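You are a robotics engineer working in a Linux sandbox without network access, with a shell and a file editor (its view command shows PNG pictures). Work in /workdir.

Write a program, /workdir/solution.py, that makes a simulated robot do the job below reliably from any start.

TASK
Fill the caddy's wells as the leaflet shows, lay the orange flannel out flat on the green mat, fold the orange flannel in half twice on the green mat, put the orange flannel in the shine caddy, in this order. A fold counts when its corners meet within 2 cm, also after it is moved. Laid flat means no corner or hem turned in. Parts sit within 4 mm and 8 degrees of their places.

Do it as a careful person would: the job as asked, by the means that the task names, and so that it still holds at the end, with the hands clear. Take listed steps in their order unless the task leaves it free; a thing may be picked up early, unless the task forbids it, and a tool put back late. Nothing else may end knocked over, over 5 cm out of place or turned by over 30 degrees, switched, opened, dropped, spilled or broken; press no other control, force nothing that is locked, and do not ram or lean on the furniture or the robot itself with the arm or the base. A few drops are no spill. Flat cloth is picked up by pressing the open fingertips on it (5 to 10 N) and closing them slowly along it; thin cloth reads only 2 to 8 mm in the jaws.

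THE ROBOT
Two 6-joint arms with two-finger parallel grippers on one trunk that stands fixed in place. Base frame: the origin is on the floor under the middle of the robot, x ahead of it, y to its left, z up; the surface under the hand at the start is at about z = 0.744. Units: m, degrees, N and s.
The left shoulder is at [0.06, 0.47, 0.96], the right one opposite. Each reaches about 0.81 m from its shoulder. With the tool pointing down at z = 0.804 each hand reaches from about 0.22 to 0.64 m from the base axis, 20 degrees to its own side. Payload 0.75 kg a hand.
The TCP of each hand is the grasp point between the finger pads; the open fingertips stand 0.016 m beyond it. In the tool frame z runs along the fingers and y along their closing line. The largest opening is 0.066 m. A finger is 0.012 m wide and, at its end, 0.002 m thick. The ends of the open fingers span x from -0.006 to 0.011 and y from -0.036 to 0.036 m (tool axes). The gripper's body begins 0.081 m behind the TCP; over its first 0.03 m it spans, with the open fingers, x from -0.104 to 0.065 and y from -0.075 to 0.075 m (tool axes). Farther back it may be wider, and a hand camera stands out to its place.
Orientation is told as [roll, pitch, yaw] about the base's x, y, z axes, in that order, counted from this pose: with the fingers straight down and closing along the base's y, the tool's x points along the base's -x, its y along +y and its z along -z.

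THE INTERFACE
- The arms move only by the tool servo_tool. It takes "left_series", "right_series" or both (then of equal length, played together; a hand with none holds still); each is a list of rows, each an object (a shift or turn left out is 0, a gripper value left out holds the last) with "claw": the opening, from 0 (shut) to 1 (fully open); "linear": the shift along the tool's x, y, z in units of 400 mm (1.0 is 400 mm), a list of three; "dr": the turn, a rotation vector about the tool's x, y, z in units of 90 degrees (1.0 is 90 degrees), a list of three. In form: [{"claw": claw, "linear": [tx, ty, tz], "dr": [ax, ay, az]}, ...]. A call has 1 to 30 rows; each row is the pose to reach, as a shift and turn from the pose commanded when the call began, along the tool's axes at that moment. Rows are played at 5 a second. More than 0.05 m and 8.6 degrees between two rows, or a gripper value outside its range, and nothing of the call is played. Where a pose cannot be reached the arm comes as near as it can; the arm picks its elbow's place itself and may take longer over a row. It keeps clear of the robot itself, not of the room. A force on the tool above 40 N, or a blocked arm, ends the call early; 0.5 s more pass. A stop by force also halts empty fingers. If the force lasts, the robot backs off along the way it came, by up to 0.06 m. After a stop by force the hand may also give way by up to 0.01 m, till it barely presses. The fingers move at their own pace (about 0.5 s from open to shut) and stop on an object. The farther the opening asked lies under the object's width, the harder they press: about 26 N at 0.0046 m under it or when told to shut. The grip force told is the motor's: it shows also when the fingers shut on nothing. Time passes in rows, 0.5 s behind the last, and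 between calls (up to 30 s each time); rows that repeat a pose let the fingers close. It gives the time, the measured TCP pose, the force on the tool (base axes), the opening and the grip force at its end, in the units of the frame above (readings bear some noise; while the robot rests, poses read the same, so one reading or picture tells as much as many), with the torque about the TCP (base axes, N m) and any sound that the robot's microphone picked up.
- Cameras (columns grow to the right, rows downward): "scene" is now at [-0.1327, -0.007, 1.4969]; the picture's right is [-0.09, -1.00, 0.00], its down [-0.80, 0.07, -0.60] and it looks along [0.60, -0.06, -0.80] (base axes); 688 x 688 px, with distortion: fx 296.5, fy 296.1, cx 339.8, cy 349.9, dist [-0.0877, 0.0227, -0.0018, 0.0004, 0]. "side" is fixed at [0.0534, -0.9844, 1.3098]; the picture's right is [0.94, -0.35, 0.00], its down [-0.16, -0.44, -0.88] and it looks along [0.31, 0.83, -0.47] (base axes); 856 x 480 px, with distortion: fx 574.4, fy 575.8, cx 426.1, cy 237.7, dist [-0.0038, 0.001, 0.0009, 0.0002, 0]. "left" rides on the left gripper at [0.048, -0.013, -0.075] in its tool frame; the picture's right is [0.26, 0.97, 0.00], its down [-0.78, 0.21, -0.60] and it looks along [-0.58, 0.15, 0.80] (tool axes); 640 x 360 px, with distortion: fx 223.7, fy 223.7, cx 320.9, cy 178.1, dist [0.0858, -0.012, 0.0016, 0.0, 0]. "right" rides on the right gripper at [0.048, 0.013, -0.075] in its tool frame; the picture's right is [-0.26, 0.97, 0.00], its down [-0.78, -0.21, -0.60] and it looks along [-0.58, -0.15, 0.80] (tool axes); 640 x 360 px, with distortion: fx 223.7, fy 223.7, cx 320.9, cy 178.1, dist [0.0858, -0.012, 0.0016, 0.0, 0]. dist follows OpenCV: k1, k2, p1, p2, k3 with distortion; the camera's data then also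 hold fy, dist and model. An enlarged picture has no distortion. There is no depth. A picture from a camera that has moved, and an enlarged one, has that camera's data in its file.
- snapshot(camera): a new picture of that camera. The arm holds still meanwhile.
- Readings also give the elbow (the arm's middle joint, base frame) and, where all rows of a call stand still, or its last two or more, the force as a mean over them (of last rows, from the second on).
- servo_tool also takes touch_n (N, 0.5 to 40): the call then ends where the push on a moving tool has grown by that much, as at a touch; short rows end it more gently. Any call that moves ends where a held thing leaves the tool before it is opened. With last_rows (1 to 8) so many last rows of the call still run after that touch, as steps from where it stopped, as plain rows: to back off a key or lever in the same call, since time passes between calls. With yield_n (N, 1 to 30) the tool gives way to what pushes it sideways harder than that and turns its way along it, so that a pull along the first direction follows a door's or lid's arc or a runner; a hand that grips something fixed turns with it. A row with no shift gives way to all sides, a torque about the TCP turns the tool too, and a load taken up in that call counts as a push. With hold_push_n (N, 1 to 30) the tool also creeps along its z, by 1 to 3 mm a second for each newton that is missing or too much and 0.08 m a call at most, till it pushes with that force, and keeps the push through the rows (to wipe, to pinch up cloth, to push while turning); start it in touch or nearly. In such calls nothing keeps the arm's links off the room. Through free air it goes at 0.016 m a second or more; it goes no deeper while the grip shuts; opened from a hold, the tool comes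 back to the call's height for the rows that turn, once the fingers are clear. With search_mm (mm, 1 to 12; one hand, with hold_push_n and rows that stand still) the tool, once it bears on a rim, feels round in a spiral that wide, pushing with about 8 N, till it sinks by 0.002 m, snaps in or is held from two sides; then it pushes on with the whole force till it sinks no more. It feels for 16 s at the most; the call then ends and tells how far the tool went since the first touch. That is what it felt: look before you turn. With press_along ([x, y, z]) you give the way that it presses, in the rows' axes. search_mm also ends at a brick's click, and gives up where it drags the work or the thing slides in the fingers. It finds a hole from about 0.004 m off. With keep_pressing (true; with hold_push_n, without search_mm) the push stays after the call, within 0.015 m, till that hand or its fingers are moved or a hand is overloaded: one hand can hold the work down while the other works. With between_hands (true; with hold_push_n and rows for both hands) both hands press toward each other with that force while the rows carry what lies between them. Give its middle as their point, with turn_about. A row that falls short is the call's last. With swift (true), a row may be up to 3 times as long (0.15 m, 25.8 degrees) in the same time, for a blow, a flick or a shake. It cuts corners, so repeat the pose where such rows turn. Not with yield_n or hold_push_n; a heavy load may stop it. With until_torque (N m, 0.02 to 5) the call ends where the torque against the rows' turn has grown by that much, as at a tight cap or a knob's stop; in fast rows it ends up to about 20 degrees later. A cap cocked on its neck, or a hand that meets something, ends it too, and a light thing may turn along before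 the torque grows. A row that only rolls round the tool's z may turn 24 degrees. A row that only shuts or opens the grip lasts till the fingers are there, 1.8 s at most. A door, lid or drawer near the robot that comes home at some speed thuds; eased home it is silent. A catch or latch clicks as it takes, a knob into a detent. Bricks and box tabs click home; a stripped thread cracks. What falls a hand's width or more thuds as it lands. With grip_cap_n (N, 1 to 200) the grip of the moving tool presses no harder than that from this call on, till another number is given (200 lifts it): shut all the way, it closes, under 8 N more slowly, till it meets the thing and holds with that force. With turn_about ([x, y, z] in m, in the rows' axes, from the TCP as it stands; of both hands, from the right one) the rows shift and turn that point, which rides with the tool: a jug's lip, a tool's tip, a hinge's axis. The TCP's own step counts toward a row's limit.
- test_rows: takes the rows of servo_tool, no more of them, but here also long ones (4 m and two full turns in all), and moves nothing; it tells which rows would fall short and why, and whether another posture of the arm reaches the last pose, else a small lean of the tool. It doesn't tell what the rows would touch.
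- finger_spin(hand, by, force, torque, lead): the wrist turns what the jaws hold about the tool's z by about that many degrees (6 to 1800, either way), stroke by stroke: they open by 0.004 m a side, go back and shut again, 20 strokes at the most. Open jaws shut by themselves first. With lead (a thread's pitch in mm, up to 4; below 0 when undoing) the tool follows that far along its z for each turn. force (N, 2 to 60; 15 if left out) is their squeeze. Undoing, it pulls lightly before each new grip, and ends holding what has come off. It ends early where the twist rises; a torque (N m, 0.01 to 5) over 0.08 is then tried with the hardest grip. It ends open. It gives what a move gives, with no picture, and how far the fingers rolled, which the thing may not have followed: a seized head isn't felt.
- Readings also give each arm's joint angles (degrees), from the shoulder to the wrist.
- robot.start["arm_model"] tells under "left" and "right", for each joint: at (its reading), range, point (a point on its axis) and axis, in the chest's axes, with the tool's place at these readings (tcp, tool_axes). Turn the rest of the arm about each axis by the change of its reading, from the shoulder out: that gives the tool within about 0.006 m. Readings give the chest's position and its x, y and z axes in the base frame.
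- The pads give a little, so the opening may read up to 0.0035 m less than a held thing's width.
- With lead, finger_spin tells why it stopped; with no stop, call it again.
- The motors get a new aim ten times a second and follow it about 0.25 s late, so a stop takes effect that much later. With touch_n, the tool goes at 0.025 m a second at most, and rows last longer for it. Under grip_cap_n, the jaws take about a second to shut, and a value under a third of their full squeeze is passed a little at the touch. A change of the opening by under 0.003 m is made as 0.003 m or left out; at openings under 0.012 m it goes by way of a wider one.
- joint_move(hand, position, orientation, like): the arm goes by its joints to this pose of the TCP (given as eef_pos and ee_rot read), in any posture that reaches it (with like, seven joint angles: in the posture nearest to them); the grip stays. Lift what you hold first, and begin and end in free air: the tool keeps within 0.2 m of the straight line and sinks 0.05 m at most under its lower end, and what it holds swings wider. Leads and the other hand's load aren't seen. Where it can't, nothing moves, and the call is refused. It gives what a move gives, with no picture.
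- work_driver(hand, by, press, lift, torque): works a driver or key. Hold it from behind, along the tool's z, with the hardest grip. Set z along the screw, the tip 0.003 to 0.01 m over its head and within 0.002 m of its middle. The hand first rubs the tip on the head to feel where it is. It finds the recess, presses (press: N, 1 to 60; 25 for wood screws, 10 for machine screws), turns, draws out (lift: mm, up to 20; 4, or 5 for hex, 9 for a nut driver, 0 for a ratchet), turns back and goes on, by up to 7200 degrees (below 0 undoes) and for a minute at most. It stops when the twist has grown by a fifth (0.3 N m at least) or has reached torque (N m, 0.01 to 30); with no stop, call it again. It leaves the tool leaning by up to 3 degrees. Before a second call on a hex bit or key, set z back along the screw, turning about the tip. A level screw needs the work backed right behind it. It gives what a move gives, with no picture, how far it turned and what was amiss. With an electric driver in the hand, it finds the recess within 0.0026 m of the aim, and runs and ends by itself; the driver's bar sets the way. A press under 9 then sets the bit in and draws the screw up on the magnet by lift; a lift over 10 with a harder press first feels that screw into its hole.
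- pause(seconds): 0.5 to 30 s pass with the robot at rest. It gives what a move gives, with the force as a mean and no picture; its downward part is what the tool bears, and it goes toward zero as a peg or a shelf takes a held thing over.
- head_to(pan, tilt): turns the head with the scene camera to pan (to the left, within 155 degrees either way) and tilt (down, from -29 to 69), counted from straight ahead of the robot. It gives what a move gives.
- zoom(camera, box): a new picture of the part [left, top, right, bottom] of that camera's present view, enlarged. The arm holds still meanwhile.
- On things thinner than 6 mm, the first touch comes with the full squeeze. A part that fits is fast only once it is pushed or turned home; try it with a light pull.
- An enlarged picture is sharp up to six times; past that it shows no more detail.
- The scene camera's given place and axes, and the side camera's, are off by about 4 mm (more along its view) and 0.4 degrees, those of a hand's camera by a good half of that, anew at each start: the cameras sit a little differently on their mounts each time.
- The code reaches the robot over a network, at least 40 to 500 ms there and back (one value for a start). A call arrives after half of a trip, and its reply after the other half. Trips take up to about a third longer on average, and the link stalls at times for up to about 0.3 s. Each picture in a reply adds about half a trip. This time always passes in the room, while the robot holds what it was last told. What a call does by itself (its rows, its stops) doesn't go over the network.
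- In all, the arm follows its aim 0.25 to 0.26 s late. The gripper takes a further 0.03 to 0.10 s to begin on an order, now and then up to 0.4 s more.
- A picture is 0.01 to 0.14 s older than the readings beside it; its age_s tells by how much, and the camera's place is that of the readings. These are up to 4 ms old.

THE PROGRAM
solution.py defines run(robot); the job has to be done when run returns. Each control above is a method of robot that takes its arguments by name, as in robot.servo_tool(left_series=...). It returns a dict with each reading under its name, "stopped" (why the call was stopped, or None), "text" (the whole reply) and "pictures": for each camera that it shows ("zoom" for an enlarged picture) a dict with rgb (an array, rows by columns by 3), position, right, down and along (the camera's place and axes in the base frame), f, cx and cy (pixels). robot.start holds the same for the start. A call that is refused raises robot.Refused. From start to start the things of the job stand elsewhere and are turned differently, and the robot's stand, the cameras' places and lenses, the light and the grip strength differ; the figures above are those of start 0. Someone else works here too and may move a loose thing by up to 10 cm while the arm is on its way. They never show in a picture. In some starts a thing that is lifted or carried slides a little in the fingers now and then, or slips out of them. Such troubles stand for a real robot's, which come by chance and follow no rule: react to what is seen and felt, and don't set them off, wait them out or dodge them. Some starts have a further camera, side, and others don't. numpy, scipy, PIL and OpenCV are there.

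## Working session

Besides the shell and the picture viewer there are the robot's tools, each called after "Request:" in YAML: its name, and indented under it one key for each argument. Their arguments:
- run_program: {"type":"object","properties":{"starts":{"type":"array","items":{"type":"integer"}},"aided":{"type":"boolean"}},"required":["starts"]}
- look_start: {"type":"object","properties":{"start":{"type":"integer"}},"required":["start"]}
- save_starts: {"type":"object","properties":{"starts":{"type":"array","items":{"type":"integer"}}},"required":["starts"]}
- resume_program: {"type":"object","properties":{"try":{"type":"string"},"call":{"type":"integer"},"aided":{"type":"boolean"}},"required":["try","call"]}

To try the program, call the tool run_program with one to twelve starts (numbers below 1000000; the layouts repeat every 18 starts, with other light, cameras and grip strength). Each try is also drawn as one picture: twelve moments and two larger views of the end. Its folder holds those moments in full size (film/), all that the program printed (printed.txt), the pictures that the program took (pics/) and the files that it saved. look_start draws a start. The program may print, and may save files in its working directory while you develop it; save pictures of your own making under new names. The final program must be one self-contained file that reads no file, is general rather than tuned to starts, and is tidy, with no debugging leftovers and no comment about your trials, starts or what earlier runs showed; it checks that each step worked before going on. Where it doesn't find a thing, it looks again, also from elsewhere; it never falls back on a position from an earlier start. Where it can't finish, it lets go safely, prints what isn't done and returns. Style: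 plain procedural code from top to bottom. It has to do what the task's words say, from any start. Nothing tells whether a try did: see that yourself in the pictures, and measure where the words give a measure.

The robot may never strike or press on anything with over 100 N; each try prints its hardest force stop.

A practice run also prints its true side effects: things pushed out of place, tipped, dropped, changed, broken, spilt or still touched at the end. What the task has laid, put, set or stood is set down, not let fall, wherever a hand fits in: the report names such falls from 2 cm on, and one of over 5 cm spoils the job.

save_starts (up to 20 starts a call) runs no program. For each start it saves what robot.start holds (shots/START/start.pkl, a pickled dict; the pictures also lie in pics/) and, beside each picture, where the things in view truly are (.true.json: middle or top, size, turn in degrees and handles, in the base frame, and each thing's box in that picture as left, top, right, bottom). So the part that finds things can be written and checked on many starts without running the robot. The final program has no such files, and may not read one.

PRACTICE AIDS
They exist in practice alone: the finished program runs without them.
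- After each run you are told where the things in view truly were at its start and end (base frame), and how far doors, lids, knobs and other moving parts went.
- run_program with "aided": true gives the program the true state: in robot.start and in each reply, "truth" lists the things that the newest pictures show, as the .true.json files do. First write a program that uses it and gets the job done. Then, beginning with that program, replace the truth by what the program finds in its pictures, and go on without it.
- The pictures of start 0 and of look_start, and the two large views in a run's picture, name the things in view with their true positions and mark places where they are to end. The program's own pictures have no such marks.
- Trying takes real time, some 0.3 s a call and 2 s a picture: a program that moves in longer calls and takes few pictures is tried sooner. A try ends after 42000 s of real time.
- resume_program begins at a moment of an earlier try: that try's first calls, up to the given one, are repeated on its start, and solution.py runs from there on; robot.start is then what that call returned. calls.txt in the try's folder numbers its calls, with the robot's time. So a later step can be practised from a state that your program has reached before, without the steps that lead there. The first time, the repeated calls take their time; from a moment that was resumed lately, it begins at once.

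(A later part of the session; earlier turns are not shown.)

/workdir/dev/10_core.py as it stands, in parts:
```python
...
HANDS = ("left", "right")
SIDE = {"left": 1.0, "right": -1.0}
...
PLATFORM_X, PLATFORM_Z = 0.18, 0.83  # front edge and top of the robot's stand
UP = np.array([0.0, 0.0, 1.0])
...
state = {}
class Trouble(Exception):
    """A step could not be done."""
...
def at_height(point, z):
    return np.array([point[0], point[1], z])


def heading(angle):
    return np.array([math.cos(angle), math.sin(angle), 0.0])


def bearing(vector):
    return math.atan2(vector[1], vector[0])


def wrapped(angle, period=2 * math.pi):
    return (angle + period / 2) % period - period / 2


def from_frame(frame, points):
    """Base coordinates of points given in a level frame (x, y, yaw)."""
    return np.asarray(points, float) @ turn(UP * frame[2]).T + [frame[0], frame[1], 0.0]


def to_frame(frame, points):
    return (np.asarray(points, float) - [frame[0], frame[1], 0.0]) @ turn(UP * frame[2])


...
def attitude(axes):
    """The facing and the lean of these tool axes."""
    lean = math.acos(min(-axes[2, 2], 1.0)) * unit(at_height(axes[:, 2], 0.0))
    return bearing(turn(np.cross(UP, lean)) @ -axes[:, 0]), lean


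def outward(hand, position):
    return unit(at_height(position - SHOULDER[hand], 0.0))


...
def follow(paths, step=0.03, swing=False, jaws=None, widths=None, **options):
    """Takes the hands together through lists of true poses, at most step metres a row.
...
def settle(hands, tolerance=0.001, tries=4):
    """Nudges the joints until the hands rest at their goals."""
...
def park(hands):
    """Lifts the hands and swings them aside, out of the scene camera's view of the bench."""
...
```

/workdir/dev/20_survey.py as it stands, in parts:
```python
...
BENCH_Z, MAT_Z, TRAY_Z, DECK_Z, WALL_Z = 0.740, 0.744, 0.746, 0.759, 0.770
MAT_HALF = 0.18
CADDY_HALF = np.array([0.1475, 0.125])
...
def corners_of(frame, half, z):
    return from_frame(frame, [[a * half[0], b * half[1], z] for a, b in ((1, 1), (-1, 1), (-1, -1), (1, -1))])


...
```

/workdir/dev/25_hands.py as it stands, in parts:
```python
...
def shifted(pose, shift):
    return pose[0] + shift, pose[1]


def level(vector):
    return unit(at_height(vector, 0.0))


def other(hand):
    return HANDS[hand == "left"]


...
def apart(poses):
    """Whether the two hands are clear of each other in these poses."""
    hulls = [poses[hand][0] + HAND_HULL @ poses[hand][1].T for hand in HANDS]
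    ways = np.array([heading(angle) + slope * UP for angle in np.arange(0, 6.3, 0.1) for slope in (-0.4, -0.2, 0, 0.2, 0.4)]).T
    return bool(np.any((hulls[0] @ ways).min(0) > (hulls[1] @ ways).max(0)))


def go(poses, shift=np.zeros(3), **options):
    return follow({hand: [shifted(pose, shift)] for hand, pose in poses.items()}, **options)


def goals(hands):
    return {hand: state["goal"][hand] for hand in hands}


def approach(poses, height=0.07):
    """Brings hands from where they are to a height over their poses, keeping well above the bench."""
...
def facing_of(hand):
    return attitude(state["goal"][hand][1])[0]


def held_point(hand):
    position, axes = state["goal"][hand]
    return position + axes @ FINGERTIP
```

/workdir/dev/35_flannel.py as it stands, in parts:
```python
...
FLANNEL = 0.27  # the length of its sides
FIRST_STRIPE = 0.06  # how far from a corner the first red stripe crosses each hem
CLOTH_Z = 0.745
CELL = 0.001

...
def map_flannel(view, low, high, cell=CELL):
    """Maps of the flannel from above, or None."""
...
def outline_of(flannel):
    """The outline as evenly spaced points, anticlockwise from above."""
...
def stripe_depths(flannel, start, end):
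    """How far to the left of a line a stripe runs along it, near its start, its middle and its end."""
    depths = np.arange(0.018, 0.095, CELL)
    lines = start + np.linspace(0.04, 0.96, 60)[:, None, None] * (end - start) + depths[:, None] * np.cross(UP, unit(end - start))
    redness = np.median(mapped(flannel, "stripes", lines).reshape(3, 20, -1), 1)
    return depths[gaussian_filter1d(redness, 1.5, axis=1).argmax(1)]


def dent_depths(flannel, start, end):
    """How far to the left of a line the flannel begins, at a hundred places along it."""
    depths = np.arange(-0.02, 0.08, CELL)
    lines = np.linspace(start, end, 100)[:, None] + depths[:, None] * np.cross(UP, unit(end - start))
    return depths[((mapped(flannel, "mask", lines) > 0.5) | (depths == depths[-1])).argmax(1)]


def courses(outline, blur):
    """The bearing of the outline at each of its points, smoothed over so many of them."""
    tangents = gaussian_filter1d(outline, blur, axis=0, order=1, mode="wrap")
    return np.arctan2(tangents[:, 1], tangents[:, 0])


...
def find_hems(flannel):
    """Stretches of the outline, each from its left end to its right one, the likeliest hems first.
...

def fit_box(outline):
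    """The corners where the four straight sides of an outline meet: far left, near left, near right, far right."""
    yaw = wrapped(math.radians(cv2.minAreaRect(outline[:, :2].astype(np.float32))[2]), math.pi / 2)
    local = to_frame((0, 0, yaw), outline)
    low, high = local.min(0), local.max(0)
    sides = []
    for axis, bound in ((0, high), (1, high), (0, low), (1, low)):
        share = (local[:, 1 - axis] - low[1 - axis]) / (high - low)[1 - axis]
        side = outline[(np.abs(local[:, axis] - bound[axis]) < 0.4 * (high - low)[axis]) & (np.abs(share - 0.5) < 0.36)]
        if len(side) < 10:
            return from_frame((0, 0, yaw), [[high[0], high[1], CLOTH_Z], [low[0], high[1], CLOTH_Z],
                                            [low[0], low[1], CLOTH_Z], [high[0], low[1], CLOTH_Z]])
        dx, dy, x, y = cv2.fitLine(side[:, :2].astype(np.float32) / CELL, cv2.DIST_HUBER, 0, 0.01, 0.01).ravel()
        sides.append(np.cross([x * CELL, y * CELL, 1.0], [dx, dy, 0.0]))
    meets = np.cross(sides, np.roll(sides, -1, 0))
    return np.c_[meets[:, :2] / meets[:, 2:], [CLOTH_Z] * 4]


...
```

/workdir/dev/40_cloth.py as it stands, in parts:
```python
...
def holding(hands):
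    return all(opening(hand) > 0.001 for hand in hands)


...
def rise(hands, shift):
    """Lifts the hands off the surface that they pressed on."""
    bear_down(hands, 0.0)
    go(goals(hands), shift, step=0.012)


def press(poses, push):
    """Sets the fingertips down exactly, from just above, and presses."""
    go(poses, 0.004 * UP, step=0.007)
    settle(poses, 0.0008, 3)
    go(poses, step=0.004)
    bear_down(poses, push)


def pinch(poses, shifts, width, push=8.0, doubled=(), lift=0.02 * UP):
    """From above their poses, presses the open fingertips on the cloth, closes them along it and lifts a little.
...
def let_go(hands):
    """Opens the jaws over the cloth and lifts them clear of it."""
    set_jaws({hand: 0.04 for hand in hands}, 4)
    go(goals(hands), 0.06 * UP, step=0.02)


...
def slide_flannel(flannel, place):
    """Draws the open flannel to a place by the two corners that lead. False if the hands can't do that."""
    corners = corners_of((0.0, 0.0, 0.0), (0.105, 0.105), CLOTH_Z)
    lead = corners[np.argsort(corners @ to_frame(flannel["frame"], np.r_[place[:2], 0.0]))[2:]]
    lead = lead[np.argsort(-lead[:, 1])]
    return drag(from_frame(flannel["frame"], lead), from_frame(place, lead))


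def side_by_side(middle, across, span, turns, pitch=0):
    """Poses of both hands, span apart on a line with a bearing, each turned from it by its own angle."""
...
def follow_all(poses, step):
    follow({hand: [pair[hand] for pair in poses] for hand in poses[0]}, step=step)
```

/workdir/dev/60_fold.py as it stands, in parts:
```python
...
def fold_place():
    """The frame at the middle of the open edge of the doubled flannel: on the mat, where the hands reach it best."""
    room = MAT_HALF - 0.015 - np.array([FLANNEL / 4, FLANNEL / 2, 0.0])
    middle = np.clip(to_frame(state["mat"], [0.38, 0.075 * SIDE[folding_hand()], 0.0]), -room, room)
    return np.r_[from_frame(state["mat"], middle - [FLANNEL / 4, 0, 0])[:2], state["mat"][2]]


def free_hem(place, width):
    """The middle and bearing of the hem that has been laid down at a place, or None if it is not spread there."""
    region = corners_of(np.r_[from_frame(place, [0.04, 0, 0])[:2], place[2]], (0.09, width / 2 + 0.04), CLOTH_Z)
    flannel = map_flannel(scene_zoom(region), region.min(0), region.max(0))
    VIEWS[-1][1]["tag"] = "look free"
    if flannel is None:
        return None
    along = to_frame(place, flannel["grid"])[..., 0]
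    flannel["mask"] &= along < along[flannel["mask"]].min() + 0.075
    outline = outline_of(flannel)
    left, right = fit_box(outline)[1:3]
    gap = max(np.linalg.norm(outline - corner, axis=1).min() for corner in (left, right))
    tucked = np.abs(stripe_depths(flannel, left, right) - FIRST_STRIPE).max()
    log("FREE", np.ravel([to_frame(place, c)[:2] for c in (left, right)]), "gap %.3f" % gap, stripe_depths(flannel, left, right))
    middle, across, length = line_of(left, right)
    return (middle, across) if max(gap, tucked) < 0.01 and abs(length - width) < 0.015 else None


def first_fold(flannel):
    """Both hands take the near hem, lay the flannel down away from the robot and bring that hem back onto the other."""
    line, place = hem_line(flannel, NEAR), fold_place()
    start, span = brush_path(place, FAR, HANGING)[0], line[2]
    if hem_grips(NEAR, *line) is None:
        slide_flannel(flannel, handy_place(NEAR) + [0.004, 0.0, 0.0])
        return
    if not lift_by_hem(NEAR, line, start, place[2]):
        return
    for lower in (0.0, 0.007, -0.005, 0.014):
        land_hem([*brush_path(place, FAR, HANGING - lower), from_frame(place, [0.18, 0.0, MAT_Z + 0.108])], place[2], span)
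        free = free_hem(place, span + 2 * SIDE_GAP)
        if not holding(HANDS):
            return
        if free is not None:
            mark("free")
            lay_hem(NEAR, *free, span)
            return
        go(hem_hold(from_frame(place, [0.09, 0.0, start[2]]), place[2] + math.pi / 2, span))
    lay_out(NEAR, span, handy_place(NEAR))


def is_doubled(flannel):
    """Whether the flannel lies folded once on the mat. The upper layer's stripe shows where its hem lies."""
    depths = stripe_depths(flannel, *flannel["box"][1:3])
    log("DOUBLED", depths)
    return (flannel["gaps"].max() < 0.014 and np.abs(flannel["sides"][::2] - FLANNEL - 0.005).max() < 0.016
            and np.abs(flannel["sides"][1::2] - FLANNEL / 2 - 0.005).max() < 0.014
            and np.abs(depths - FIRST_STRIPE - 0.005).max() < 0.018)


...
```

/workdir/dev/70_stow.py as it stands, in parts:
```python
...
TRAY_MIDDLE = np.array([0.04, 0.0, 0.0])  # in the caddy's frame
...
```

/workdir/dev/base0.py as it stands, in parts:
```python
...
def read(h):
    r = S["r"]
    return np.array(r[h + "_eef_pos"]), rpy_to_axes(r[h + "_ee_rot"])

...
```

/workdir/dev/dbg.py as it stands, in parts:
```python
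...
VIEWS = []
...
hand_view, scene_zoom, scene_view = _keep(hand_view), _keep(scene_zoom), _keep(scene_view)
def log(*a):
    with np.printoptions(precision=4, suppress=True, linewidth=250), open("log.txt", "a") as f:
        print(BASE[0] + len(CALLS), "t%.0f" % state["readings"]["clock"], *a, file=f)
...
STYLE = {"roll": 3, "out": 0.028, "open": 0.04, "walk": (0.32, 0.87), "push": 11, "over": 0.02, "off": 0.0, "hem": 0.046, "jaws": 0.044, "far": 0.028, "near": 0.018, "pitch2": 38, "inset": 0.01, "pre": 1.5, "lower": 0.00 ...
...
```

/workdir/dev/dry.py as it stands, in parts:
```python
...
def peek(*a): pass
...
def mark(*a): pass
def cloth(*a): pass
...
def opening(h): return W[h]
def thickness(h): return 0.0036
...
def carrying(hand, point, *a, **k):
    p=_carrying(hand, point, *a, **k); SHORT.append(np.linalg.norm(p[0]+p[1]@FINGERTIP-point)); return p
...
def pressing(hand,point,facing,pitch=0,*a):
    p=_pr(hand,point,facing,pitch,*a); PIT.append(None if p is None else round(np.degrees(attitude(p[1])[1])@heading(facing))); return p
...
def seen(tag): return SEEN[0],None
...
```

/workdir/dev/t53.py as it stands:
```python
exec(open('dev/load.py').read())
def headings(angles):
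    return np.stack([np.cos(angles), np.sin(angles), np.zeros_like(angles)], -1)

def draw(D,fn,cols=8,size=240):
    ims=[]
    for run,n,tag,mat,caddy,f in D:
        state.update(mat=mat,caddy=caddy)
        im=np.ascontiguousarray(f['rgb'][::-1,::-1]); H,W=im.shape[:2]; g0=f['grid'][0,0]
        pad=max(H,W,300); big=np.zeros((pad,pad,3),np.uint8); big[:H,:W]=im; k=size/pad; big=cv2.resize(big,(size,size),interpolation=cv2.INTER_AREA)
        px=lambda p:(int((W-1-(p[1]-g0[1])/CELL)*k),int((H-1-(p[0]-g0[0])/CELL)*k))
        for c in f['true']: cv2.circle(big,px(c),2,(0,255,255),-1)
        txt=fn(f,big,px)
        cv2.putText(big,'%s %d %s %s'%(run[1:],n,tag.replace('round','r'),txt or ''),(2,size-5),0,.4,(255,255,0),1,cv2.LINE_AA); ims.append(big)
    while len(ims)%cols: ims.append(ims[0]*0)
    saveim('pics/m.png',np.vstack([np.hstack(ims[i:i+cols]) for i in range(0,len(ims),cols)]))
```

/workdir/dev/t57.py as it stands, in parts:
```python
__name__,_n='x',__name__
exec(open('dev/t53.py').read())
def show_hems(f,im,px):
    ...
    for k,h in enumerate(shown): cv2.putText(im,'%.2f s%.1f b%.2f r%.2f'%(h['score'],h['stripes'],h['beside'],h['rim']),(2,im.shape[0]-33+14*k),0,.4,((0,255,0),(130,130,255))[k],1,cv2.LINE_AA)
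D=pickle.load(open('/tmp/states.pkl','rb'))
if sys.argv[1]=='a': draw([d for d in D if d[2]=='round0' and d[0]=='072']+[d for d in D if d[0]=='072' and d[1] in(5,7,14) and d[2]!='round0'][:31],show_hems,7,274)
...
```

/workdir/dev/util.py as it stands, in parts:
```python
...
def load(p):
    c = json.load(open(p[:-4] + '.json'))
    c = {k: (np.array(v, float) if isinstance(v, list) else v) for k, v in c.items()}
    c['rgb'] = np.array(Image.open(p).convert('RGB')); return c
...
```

View /workdir/pics/m.png

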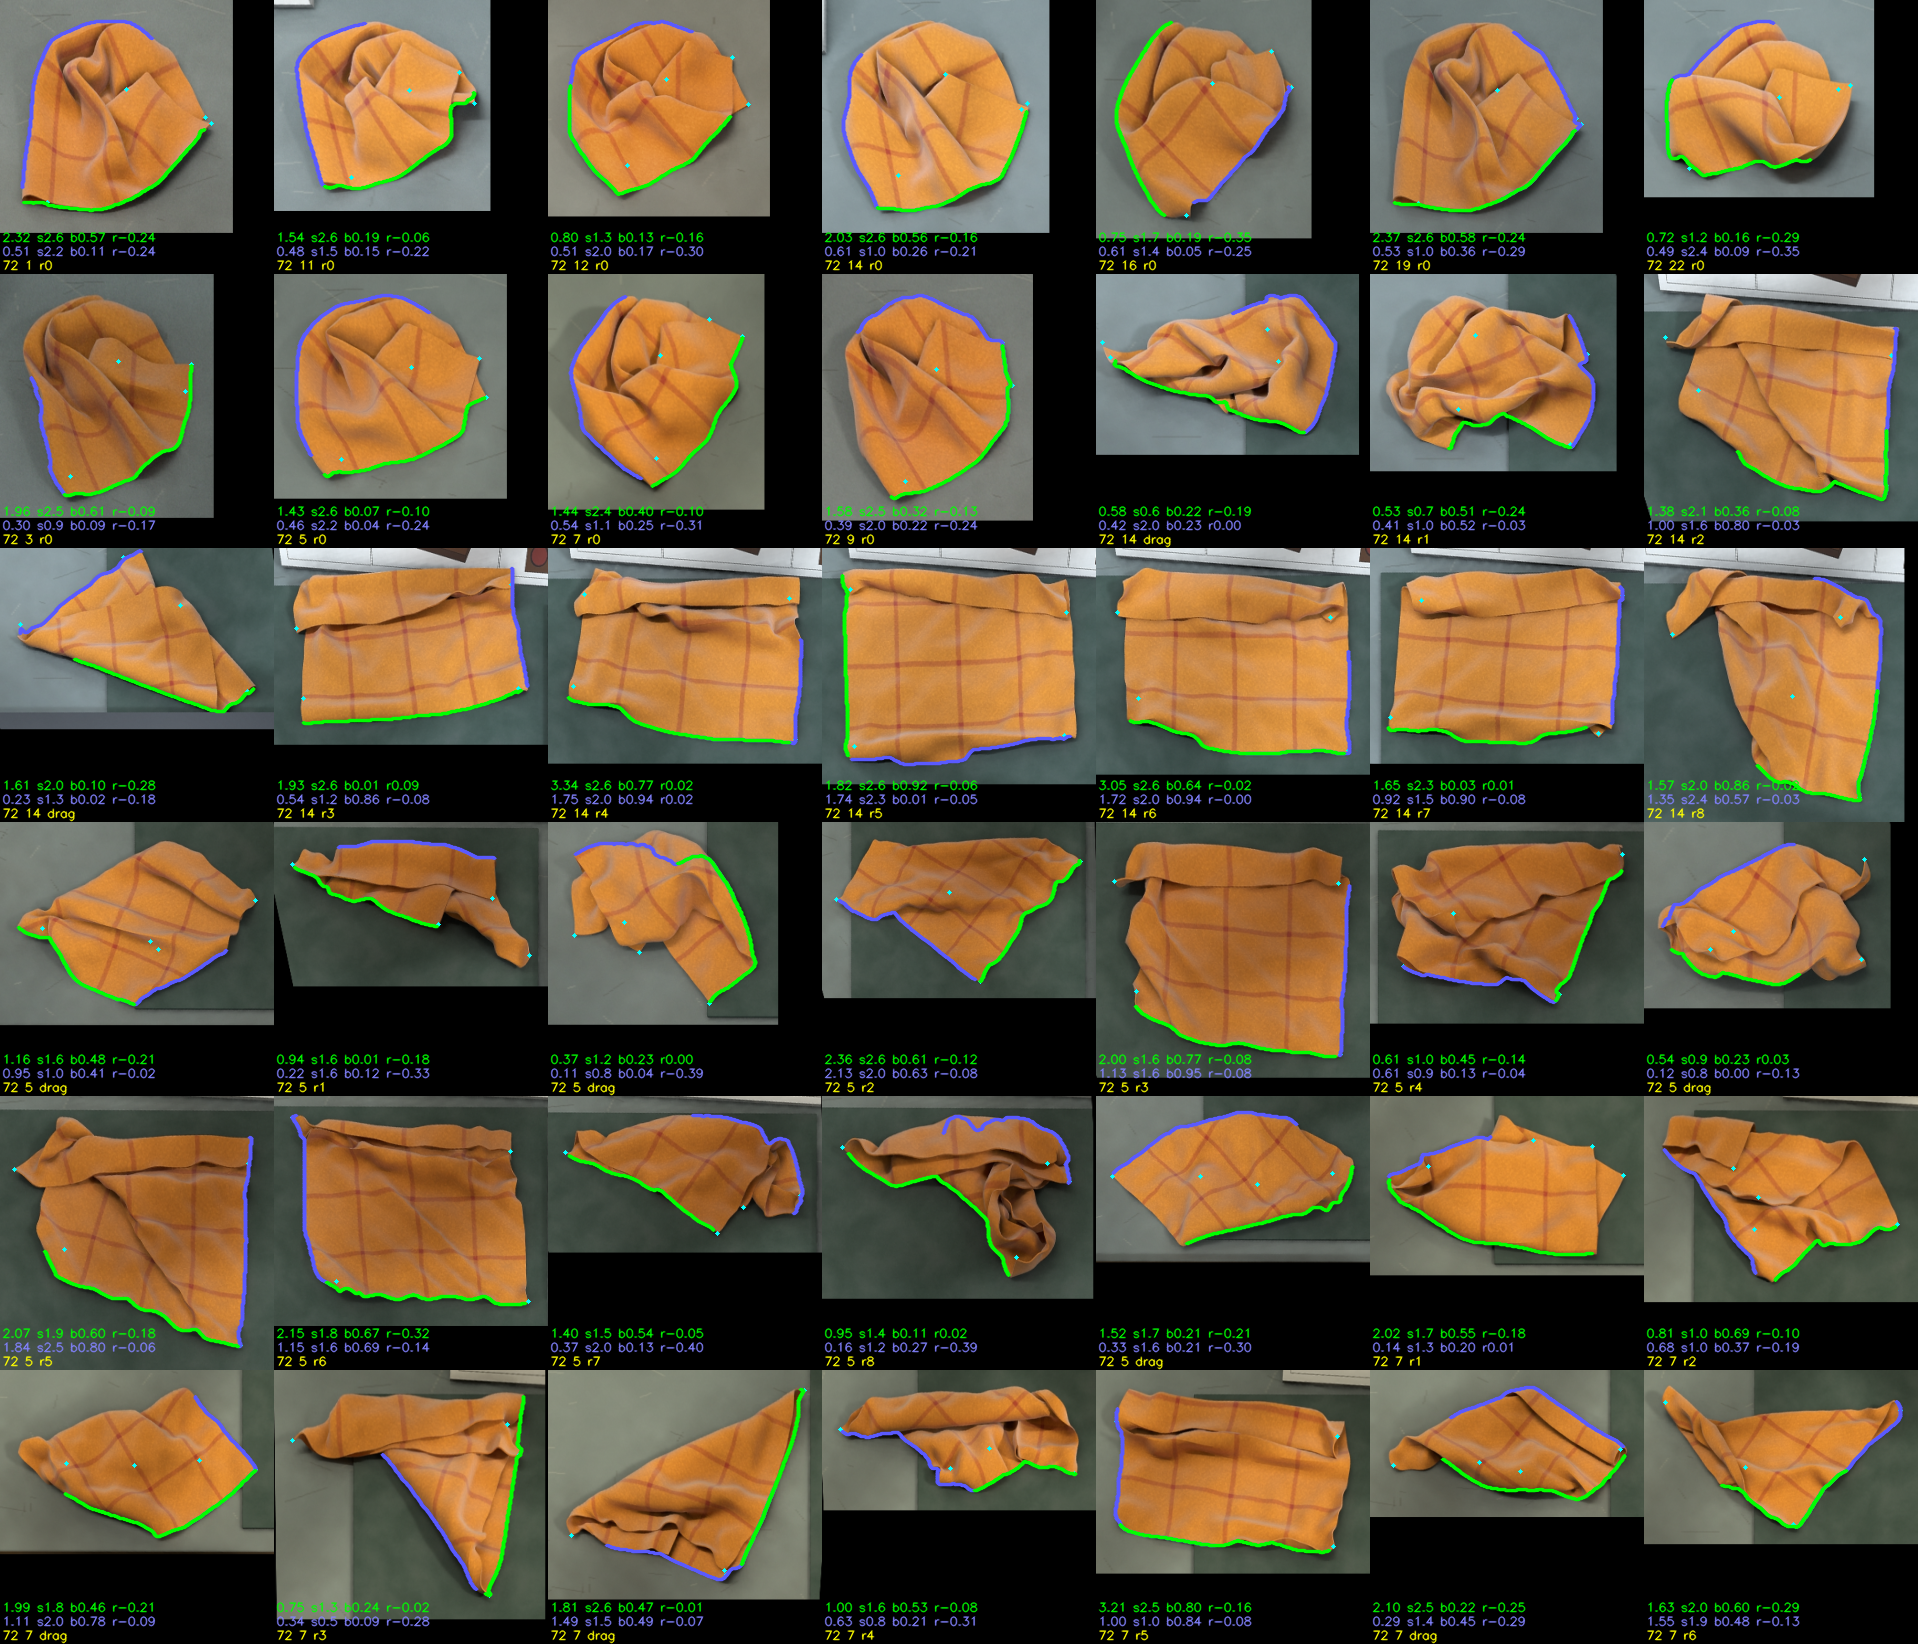

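```bash
cd /workdir && cp dev/60_fold.py dev/old_fold9.py && cat > dev/45_hems.py <<'E'


# ---------------------------------------------------------------- holding the flannel by a hem

HEM = 0.03  # how much of a hem is gathered into the jaws
HEM_WIDTH = 0.04
SIDE_GAP = 0.018  # how far from its ends both hands pinch a hem
HANGING = 0.24  # how far the flannel hangs down from them
FACE_TO_FACE = {"left": math.pi, "right": 0.0}
FORWARD, BACKWARD = 1, -1
# Reach and rise of the hands as the free hem meets the mat. It has to brush the mat first, or it tucks under.
BRUSH = ((-0.087, 0.042), (-0.087, 0.022), (-0.04, 0.009), (0.008, -0.004), (0.053, -0.036), (0.097, -0.077), (0.14, -0.108))


def line_of(left, right):
    """The middle, bearing and length of the line from a point on the right to one on the left."""
    return (left + right) / 2, bearing(left - right), np.linalg.norm((left - right)[:2])


def hem_spot(hem, index):
    """A point of a hem, and the way that the hem runs there."""
    near = hem[max(index - 14, 0):index + 15]
    return near.mean(0), level(near[-1] - near[0])


def hem_grip(hand, point, along, pitch):
    """A pose with the open jaws astride a hem, or None."""
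    inside = point + (HEM - HEM_WIDTH / 2) * np.cross(UP, along)
    if np.all(np.abs(to_frame(state["caddy"], inside)[:2]) < CADDY_HALF + 0.025):
        return None
    return pressing(hand, inside, bearing(SIDE[hand] * along), pitch)


def hem_grips(spots):
    """Poses of both hands at two spots of a hem, or None if they have no room there."""
    for pitch in (14, 22, 30):
        poses = {hand: hem_grip(hand, *spots[hand], pitch) for hand in HANDS}
        if None not in poses.values() and apart(poses):
            return poses
    return None


def pinch_hem(poses):
    """Gathers a hem against the fingers that stand on the cloth. False, with the hands clear, if one stays empty."""
    approach({hand: shifted(pose, -0.015 * heading(attitude(pose[1])[0])) for hand, pose in poses.items()})
    inward = {hand: heading(attitude(pose[1])[0] + SIDE[hand] * math.pi / 2) for hand, pose in poses.items()}
    if pinch(poses, {hand: (HEM_WIDTH / 2 + 0.001) * inward[hand] for hand in poses}, HEM_WIDTH, 8.0):
        log("HEM", ["%.4f" % thickness(hand) for hand in poses]); cloth("pinched")
        return True
    let_go(poses)
    return False


def hem_hold(point, across, span):
    """Poses of the hands that face each other over a hem, with a point midway between them."""
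    return side_by_side(point, across, span, FACE_TO_FACE, 14)


def far_limit():
    """How far from the robot the flannel may hang, within reach and clear of the leaflet."""
    return min(state["mat"][0] + MAT_HALF - 0.005, 0.65)


def brush_path(place, way, length=HANGING):
    """The points that the hands pass, between stand and leaflet, as they land a hem this far below them at a place."""
    points = from_frame(place, [[way * reach, 0.0, MAT_Z + length + rise] for reach, rise in BRUSH])
    lacking = np.clip(points[:, 0], PLATFORM_X + 0.025, far_limit()) - points[:, 0]
    points[:, 0] += np.r_[lacking[:3], lacking[2] * np.array([0.6, 0.4, 0.2, 0.0])]
    return points


def lift_by_hem(poses, span, start, yaw):
    """Both hands pinch a hem, peel the flannel off and carry it to a point, this far apart. False if they missed."""
    if not pinch_hem(poses):
        return False
    middle, across, _ = line_of(held_point("left"), held_point("right"))
    peeled = at_height(middle + 0.08 * heading(across - math.pi / 2), start[2])
    follow_all([hem_hold(at_height(peeled, MAT_Z + 0.18), across, span)]
               + [hem_hold(peeled + share * (start - peeled), across + share * wrapped(yaw + math.pi / 2 - across), span)
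                  for share in np.linspace(0, 1, 5)], 0.025)
    return holding(HANDS)


def land_hem(points, yaw, span):
    """Takes the hands, with the flannel hanging from them, slowly to the first two points and briskly along the rest."""
    path = [hem_hold(point, yaw + math.pi / 2, span) for point in points]
    follow_all(path[:2], 0.025)
    peek(HANDS, "hang")
    follow_all(path[2:], 0.06)


def land_forward(place, span, lowerings):
    """Lands the free hem at a place, with the hands beyond it. Gives its line once it lies spread there, else None."""
    region = corners_of(np.r_[from_frame(place, [0.03, 0, 0])[:2], place[2]], (0.1, FLANNEL / 2 + 0.05), CLOTH_Z)
    for count, lower in enumerate(lowerings):
        path = brush_path(place, FORWARD, HANGING - lower)
        if count:
            go(hem_hold(from_frame(place, [0.09, 0.0, path[0][2]]), place[2] + math.pi / 2, span))
        land_hem([*path, from_frame(place, [0.18, 0.0, MAT_Z + 0.108])], place[2], span)
        flannel = map_flannel(scene_zoom(region), region.min(0), region.max(0))
        VIEWS[-1][1]["tag"] = "look free"; cloth("free")
        if flannel is None or not holding(HANDS):
            break
        left, right, flaw = near_hem(flannel, place[2])
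        log("FREE", np.ravel([to_frame(place, c)[:2] for c in (left, right)]), "flaw %.3f" % flaw)
        if flaw < SPREAD:
            return line_of(left, right)[:2]
    return None


def lay_hem(middle, across, span):
    """Brings the hem in the hands down toward the robot, to a line, and lets it spring open there."""
    def over(short, height):
        return hem_hold(at_height(middle + short * heading(across - math.pi / 2), MAT_Z + height), across, span)

    follow_all([over(0.1, 0.07), over(0.065, 0.042), over(0.038, 0.028), over(0.018, 0.018)], 0.014)
    settle(HANDS, 0.001, 2)
    go(over(0.018 - HEM_WIDTH / 2, 0.018), step=0.004, jaws=HEM_WIDTH)
    go(over(0.018 - HEM_WIDTH / 2, 0.06), step=0.02)


def near_hold(flannel):
    """Poses of both hands at the ends of the near hem, or None if they have no room there, and their distance."""
    left, right, _ = near_hem(flannel, state["mat"][2])
    along, dents = level(right - left), dent_depths(flannel, left, right)
    ends = [end + SIDE[hand] * SIDE_GAP * along + np.median(dent) * np.cross(UP, along)
            for hand, end, dent in zip(HANDS, (left, right), (dents[4:10], dents[-10:-4]))]
    return hem_grips({hand: (end, level(ends[1] - ends[0])) for hand, end in zip(HANDS, ends)}), line_of(*ends)[2]
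E
cat > dev/50_flatten.py <<'E'


# ---------------------------------------------------------------- laying the flannel flat

def work_place():
    """The frame on the mat where the flannel is to lie: as near the middle between the arms as the mat allows."""
    wanted = to_frame(state["mat"], [0.395, 0.0, 0.0])
    return np.r_[from_frame(state["mat"], np.clip(wanted, -0.03, (0.042, 0.03, 0.0)))[:2], state["mat"][2]]


def lane():
    """The frame at which both hands take a hem best, clear of the caddy and of the bench's edge."""
    return np.array([max(state["mat"][0] - 0.14, 0.31), max(state["mat"][1] + 0.01, 0.0), state["mat"][2]])


def is_flat(flannel):
    flaw = max(np.abs(flannel["dents"][:, 3:-3]).max(), flannel["gaps"].max(), flannel["tucks"].max())
    log("FLAT? dents %.3f gaps %.3f tucks %.3f" % (np.abs(flannel["dents"][:, 3:-3]).max(), flannel["gaps"].max(), flannel["tucks"].max()))
    return flaw < STYLE["flat"] and flannel["sides"].min() > 0.955 * FLANNEL and flannel["area"] > 0.98 * FLANNEL ** 2


def lies_on_mat(flannel):
    return np.abs(to_frame(state["mat"], flannel["box"])[:, :2]).max() < MAT_HALF + 0.005


def trail(hand):
    """Lifts the held flannel till it hangs free and trails it to the left, between the arms."""
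    point, end = held_point(hand), np.array([lane()[0] + 0.06, 0.18 + lane()[1] if hand == "left" else 0.15, 0.0])
    start, facing = at_height([end[0], max(end[1] - 0.45, state["mat"][1] - 0.15)], 0.0), -SIDE[hand] * math.pi / 2
    rolls = [wrapped(angle - bearing(outward(hand, place))) for angle, place in ((facing_of(hand), point), (facing, start))]
    path = []
    for share, z in ((0.0, 0.86), (0.1, 1.0), (0.3, 1.12), (0.6, 1.13), (1.0, 1.11)):
        place = at_height(point + share * (start - point), z)
        path.append(carrying(hand, place, bearing(outward(hand, place)) + rolls[0] + share * (rolls[1] - rolls[0])))
    follow({hand: path}, step=0.04)
    follow({hand: [carrying(hand, at_height(start + share * (end - start), MAT_Z + height), facing)
                   for share, height in ((0.3, 0.3), (0.58, 0.23), (0.82, 0.11), (0.93, 0.035), (1.0, 0.012))]}, step=0.03)


def release():
    """Lays down whatever the hands hold and clears them away."""
    held = [hand for hand in HANDS if 0.001 < opening(hand) < 0.015]
    if len(held) == 1 and held_point(held[0])[2] > MAT_Z + 0.06:
        park([other(held[0])])
        trail(held[0])
    if held:
        let_go(held)
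    park(HANDS)


def hang_out(flannel):
    """One hand lifts the flannel by a place as far from its middle as it can reach, and trails it between the arms."""
    depths = cv2.distanceTransform(flannel["mask"].astype(np.uint8), cv2.DIST_L2, 3) * CELL
    points = flannel["grid"][::6, ::6][depths[::6, ::6] > 0.015]
    for point in points[np.argsort(-np.linalg.norm(points - flannel["middle"], axis=1))]:
        hand, in_caddy = "left" if point[1] > 0 else "right", to_frame(state["caddy"], point)
        if np.all(np.abs(in_caddy - TRAY_MIDDLE)[:2] < 0.07) or np.any(np.abs(in_caddy[:2]) > CADDY_HALF + 0.03):
            pose = pressing(hand, point, bearing(outward(hand, point)))
            if pose is not None:
                log("HANG OUT", hand, point)
                approach({hand: pose})
                if pinch({hand: pose}, {hand: np.zeros(3)}, HEM_WIDTH):
                    trail(hand)
                return
    raise Trouble("the flannel is out of reach")


def draw(hem):
    """One hand pinches a hem toward its leading end and draws it to the lane. False if no hand reaches it."""
    side = "left" if hem[len(hem) // 2][1] > lane()[1] else "right"
    target = from_frame(lane(), [0.02, -SIDE[side] * 0.04, MAT_Z + 0.03])
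    for share, hand in itertools.product((0.22, 0.12, 0.0, -0.15), (side, other(side))):
        point, along = hem_spot(hem, round(len(hem) * (0.5 + SIDE[side] * share)))
        pose = hem_grip(hand, point, along, 0)
        if pose is not None and np.linalg.norm((target - point)[:2]) > 0.05:
            log("DRAW", hand, point, "%.0f" % math.degrees(bearing(along)), target)
            if pinch_hem({hand: pose}):
                facing = lane()[2] - SIDE[hand] * math.pi / 2 - SIDE[side] * 0.17
                follow({hand: [carrying(hand, at_height(point + 0.1 * (target - point), target[2]), facing_of(hand)),
                               carrying(hand, target, facing), carrying(hand, target - 0.014 * UP, facing)]}, step=0.02)
                go(goals([hand]), -HEM_WIDTH / 2 * heading(lane()[2]), step=0.005, jaws=HEM_WIDTH)
                go(goals([hand]), 0.06 * UP, step=0.02)
            return True
    return False


def turn_over(hem):
    """Both hands lift the flannel by the ends of a hem and lay it down away from the robot. False if they have no room."""
    first = round(SIDE_GAP / CELL)
    for left, right in sorted(itertools.product((first, first + 15, first + 30), repeat=2), key=sum):
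        left += STYLE["inset"]
        spots = {"left": hem_spot(hem, left), "right": hem_spot(hem, len(hem) - 1 - right)}
        poses = hem_grips(spots)
        if poses is not None:
            course = np.r_[hem[left:len(hem) - right:25], [spots["right"][0]]]
            span, place = min(np.linalg.norm(np.diff(course, axis=0), axis=1).sum(), FLANNEL - 2 * SIDE_GAP), lane()
            log("TURN", left, right, spots, "span %.3f" % span)
            if lift_by_hem(poses, span, brush_path(place, FORWARD)[0], place[2]):
                land_forward(place, span, STYLE["lowerings"])
                reach = min(0.24, far_limit() - 0.01 - place[0])
                follow_all([hem_hold(from_frame(place, [reach - short, 0.0, MAT_Z + height]), place[2] + math.pi / 2, span)
                            for short, height in ((0.02, 0.06), (0.0, 0.02))], 0.02)
            return True
    return False


def lay_back(span):
    """Lays the flannel, which hangs by its near hem, flat on the mat, and presses out what the jaws left in that hem."""
    place = work_place()
    place[0] = min(place[0], max(far_limit() - 0.04 - FLANNEL / 2, PLATFORM_X + 0.048 + FLANNEL / 2))
    far, near, across = *from_frame(place, [[FLANNEL / 2, 0, MAT_Z], [-FLANNEL / 2, 0, MAT_Z]]), place[2] + math.pi / 2
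    land_hem(brush_path(np.r_[far[:2], place[2]], BACKWARD), place[2], span)
    lay_hem(near, across, span)
    cloth("laid")
    crests = hem_hold(near + 0.026 * heading(place[2]) + 0.0045 * UP, across, span - 0.012)
    go(crests, 0.04 * UP, step=0.01, jaws=0.0)
    press(crests, 6.0)
    rise(HANDS, 0.06 * UP)


def smooth(flannel):
    """Both hands lift the flannel by its spread near hem and lay it flat. False if they have no room."""
    (poses, span), place = near_hold(flannel), work_place()
    if poses is None:
        return slide_flannel(flannel, place) if flannel["area"] > 0.9 * FLANNEL ** 2 else False
    log("SMOOTH %.3f" % span)
    start = brush_path(np.r_[from_frame(place, [FLANNEL / 2, 0, 0])[:2], place[2]], BACKWARD)[0]
    if lift_by_hem(poses, span, start, place[2]):
        lay_back(span)
    return True


def lay_flat():
    """Works on the flannel until it lies flat on the mat, and gives its map."""
    best, idle = 0.0, 0
    for count in range(STYLE["rounds"]):
        flannel = seen("look round%d" % count)[0]
        if is_flat(flannel) and lies_on_mat(flannel):
            return flannel
        best, idle = max(best, flannel["area"]), 0 if flannel["area"] > min(1.05 * best, 0.8 * FLANNEL ** 2) else idle + 1
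        if idle == 3:
            best = 0.0
            hang_out(flannel)
        elif not (near_hem(flannel, state["mat"][2])[2] < SPREAD and smooth(flannel)):
            if not any(turn_over(hem) or draw(hem) for hem in find_hems(flannel)[:6]):
                hang_out(flannel)
        release()
    raise Trouble("the flannel would not lie flat")
E
python3 - <<'E'
s=open('/workdir/dev/60_fold.py').read()
a=s.index('def free_hem'); b=s.index('def is_doubled')
s=s[:a]+'''def first_fold(flannel):
    """Both hands take the near hem, lay the flannel down away from the robot and bring that hem back onto the other."""
    (poses, span), place = near_hold(flannel), fold_place()
    if poses is None:
        slide_flannel(flannel, work_place())
    elif lift_by_hem(poses, span, brush_path(place, FORWARD)[0], place[2]):
        free = land_forward(place, span, (0.0, 0.007, -0.005, 0.014))
        if free is not None:
            mark("free")
            lay_hem(*free, span)
        elif holding(HANDS):
            go(hem_hold(from_frame(place, [0.09, 0.0, MAT_Z + HANGING + 0.04]), place[2] + math.pi / 2, span))
            lay_back(span)


'''+s[b:]
open('/workdir/dev/60_fold.py','w').write(s)

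s=open('/workdir/dev/35_flannel.py').read()
s=s.replace('''CLOTH_Z = 0.745
''','''SPREAD = 0.014  # a hem that shows less amiss than this has nothing turned in
CLOTH_Z = 0.745
''')
s=s.replace('''def fit_box(outline):''','''def near_hem(flannel, yaw):
    """The left and right corner of the edge that faces the robot, and by how much it differs from a spread hem."""
    outline = outline_of(flannel)
    depth = outline @ heading(yaw)
    edge = outline[(depth < depth.min() + 0.06) & (np.abs(wrapped(courses(outline, 4) - yaw + math.pi / 2)) < 0.9)]
    dx, dy, x, y = cv2.fitLine(edge[:, :2].astype(np.float32) / CELL, cv2.DIST_HUBER, 0, 0.01, 0.01).ravel()
    frame = (x * CELL, y * CELL, yaw + wrapped(math.atan2(dy, dx) + math.pi / 2 - yaw, math.pi))
    local = to_frame(frame, flannel["grid"][flannel["mask"]])
    ends = np.percentile(local[local[:, 0] < 0.04, 1], (99.8, 0.2))
    left, right = from_frame(frame, [[0.0, end, CLOTH_Z] for end in ends])
    gaps = np.linalg.norm(outline - np.array([left, right])[:, None], axis=2).min(1)
    state["why"] = np.round(1000 * np.array([*gaps, np.abs(dent_depths(flannel, left, right)[6:-6]).max(), *(stripe_depths(flannel, left, right) - FIRST_STRIPE), ends[0] - ends[1]]))
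    return left, right, max(*gaps, np.abs(dent_depths(flannel, left, right)[6:-6]).max(), 0.7 * abs(ends[0] - ends[1] - FLANNEL),
                            np.abs(stripe_depths(flannel, left, right) - FIRST_STRIPE).max())


def fit_box(outline):''')
open('/workdir/dev/35_flannel.py','w').write(s)
E
cat > dev/t58.py <<'E'
__name__,_n='x',__name__
exec(open('dev/t53.py').read())
D=pickle.load(open('/tmp/states.pkl','rb'))
R=[]
for d in D:
    state.update(mat=d[3],caddy=d[4]); l,r,fl=near_hem(d[5],d[3][2]); R.append((fl,d,l,r,state['why']))
R.sort(key=lambda r:r[0]); R=R[8:50]
it=iter(R)
def fn(f,im,px):
    fl,d,l,r,why=next(it); cv2.line(im,px(l),px(r),(0,255,0),1,cv2.LINE_AA)
    cv2.putText(im,' '.join('%d'%v for v in why),(2,12),0,.4,(255,255,255),1,cv2.LINE_AA); return '%.0f'%(fl*1000)
draw([r[1] for r in R],fn,7,274)
E
python3 dev/t58.py
```

```text
(no output)
```

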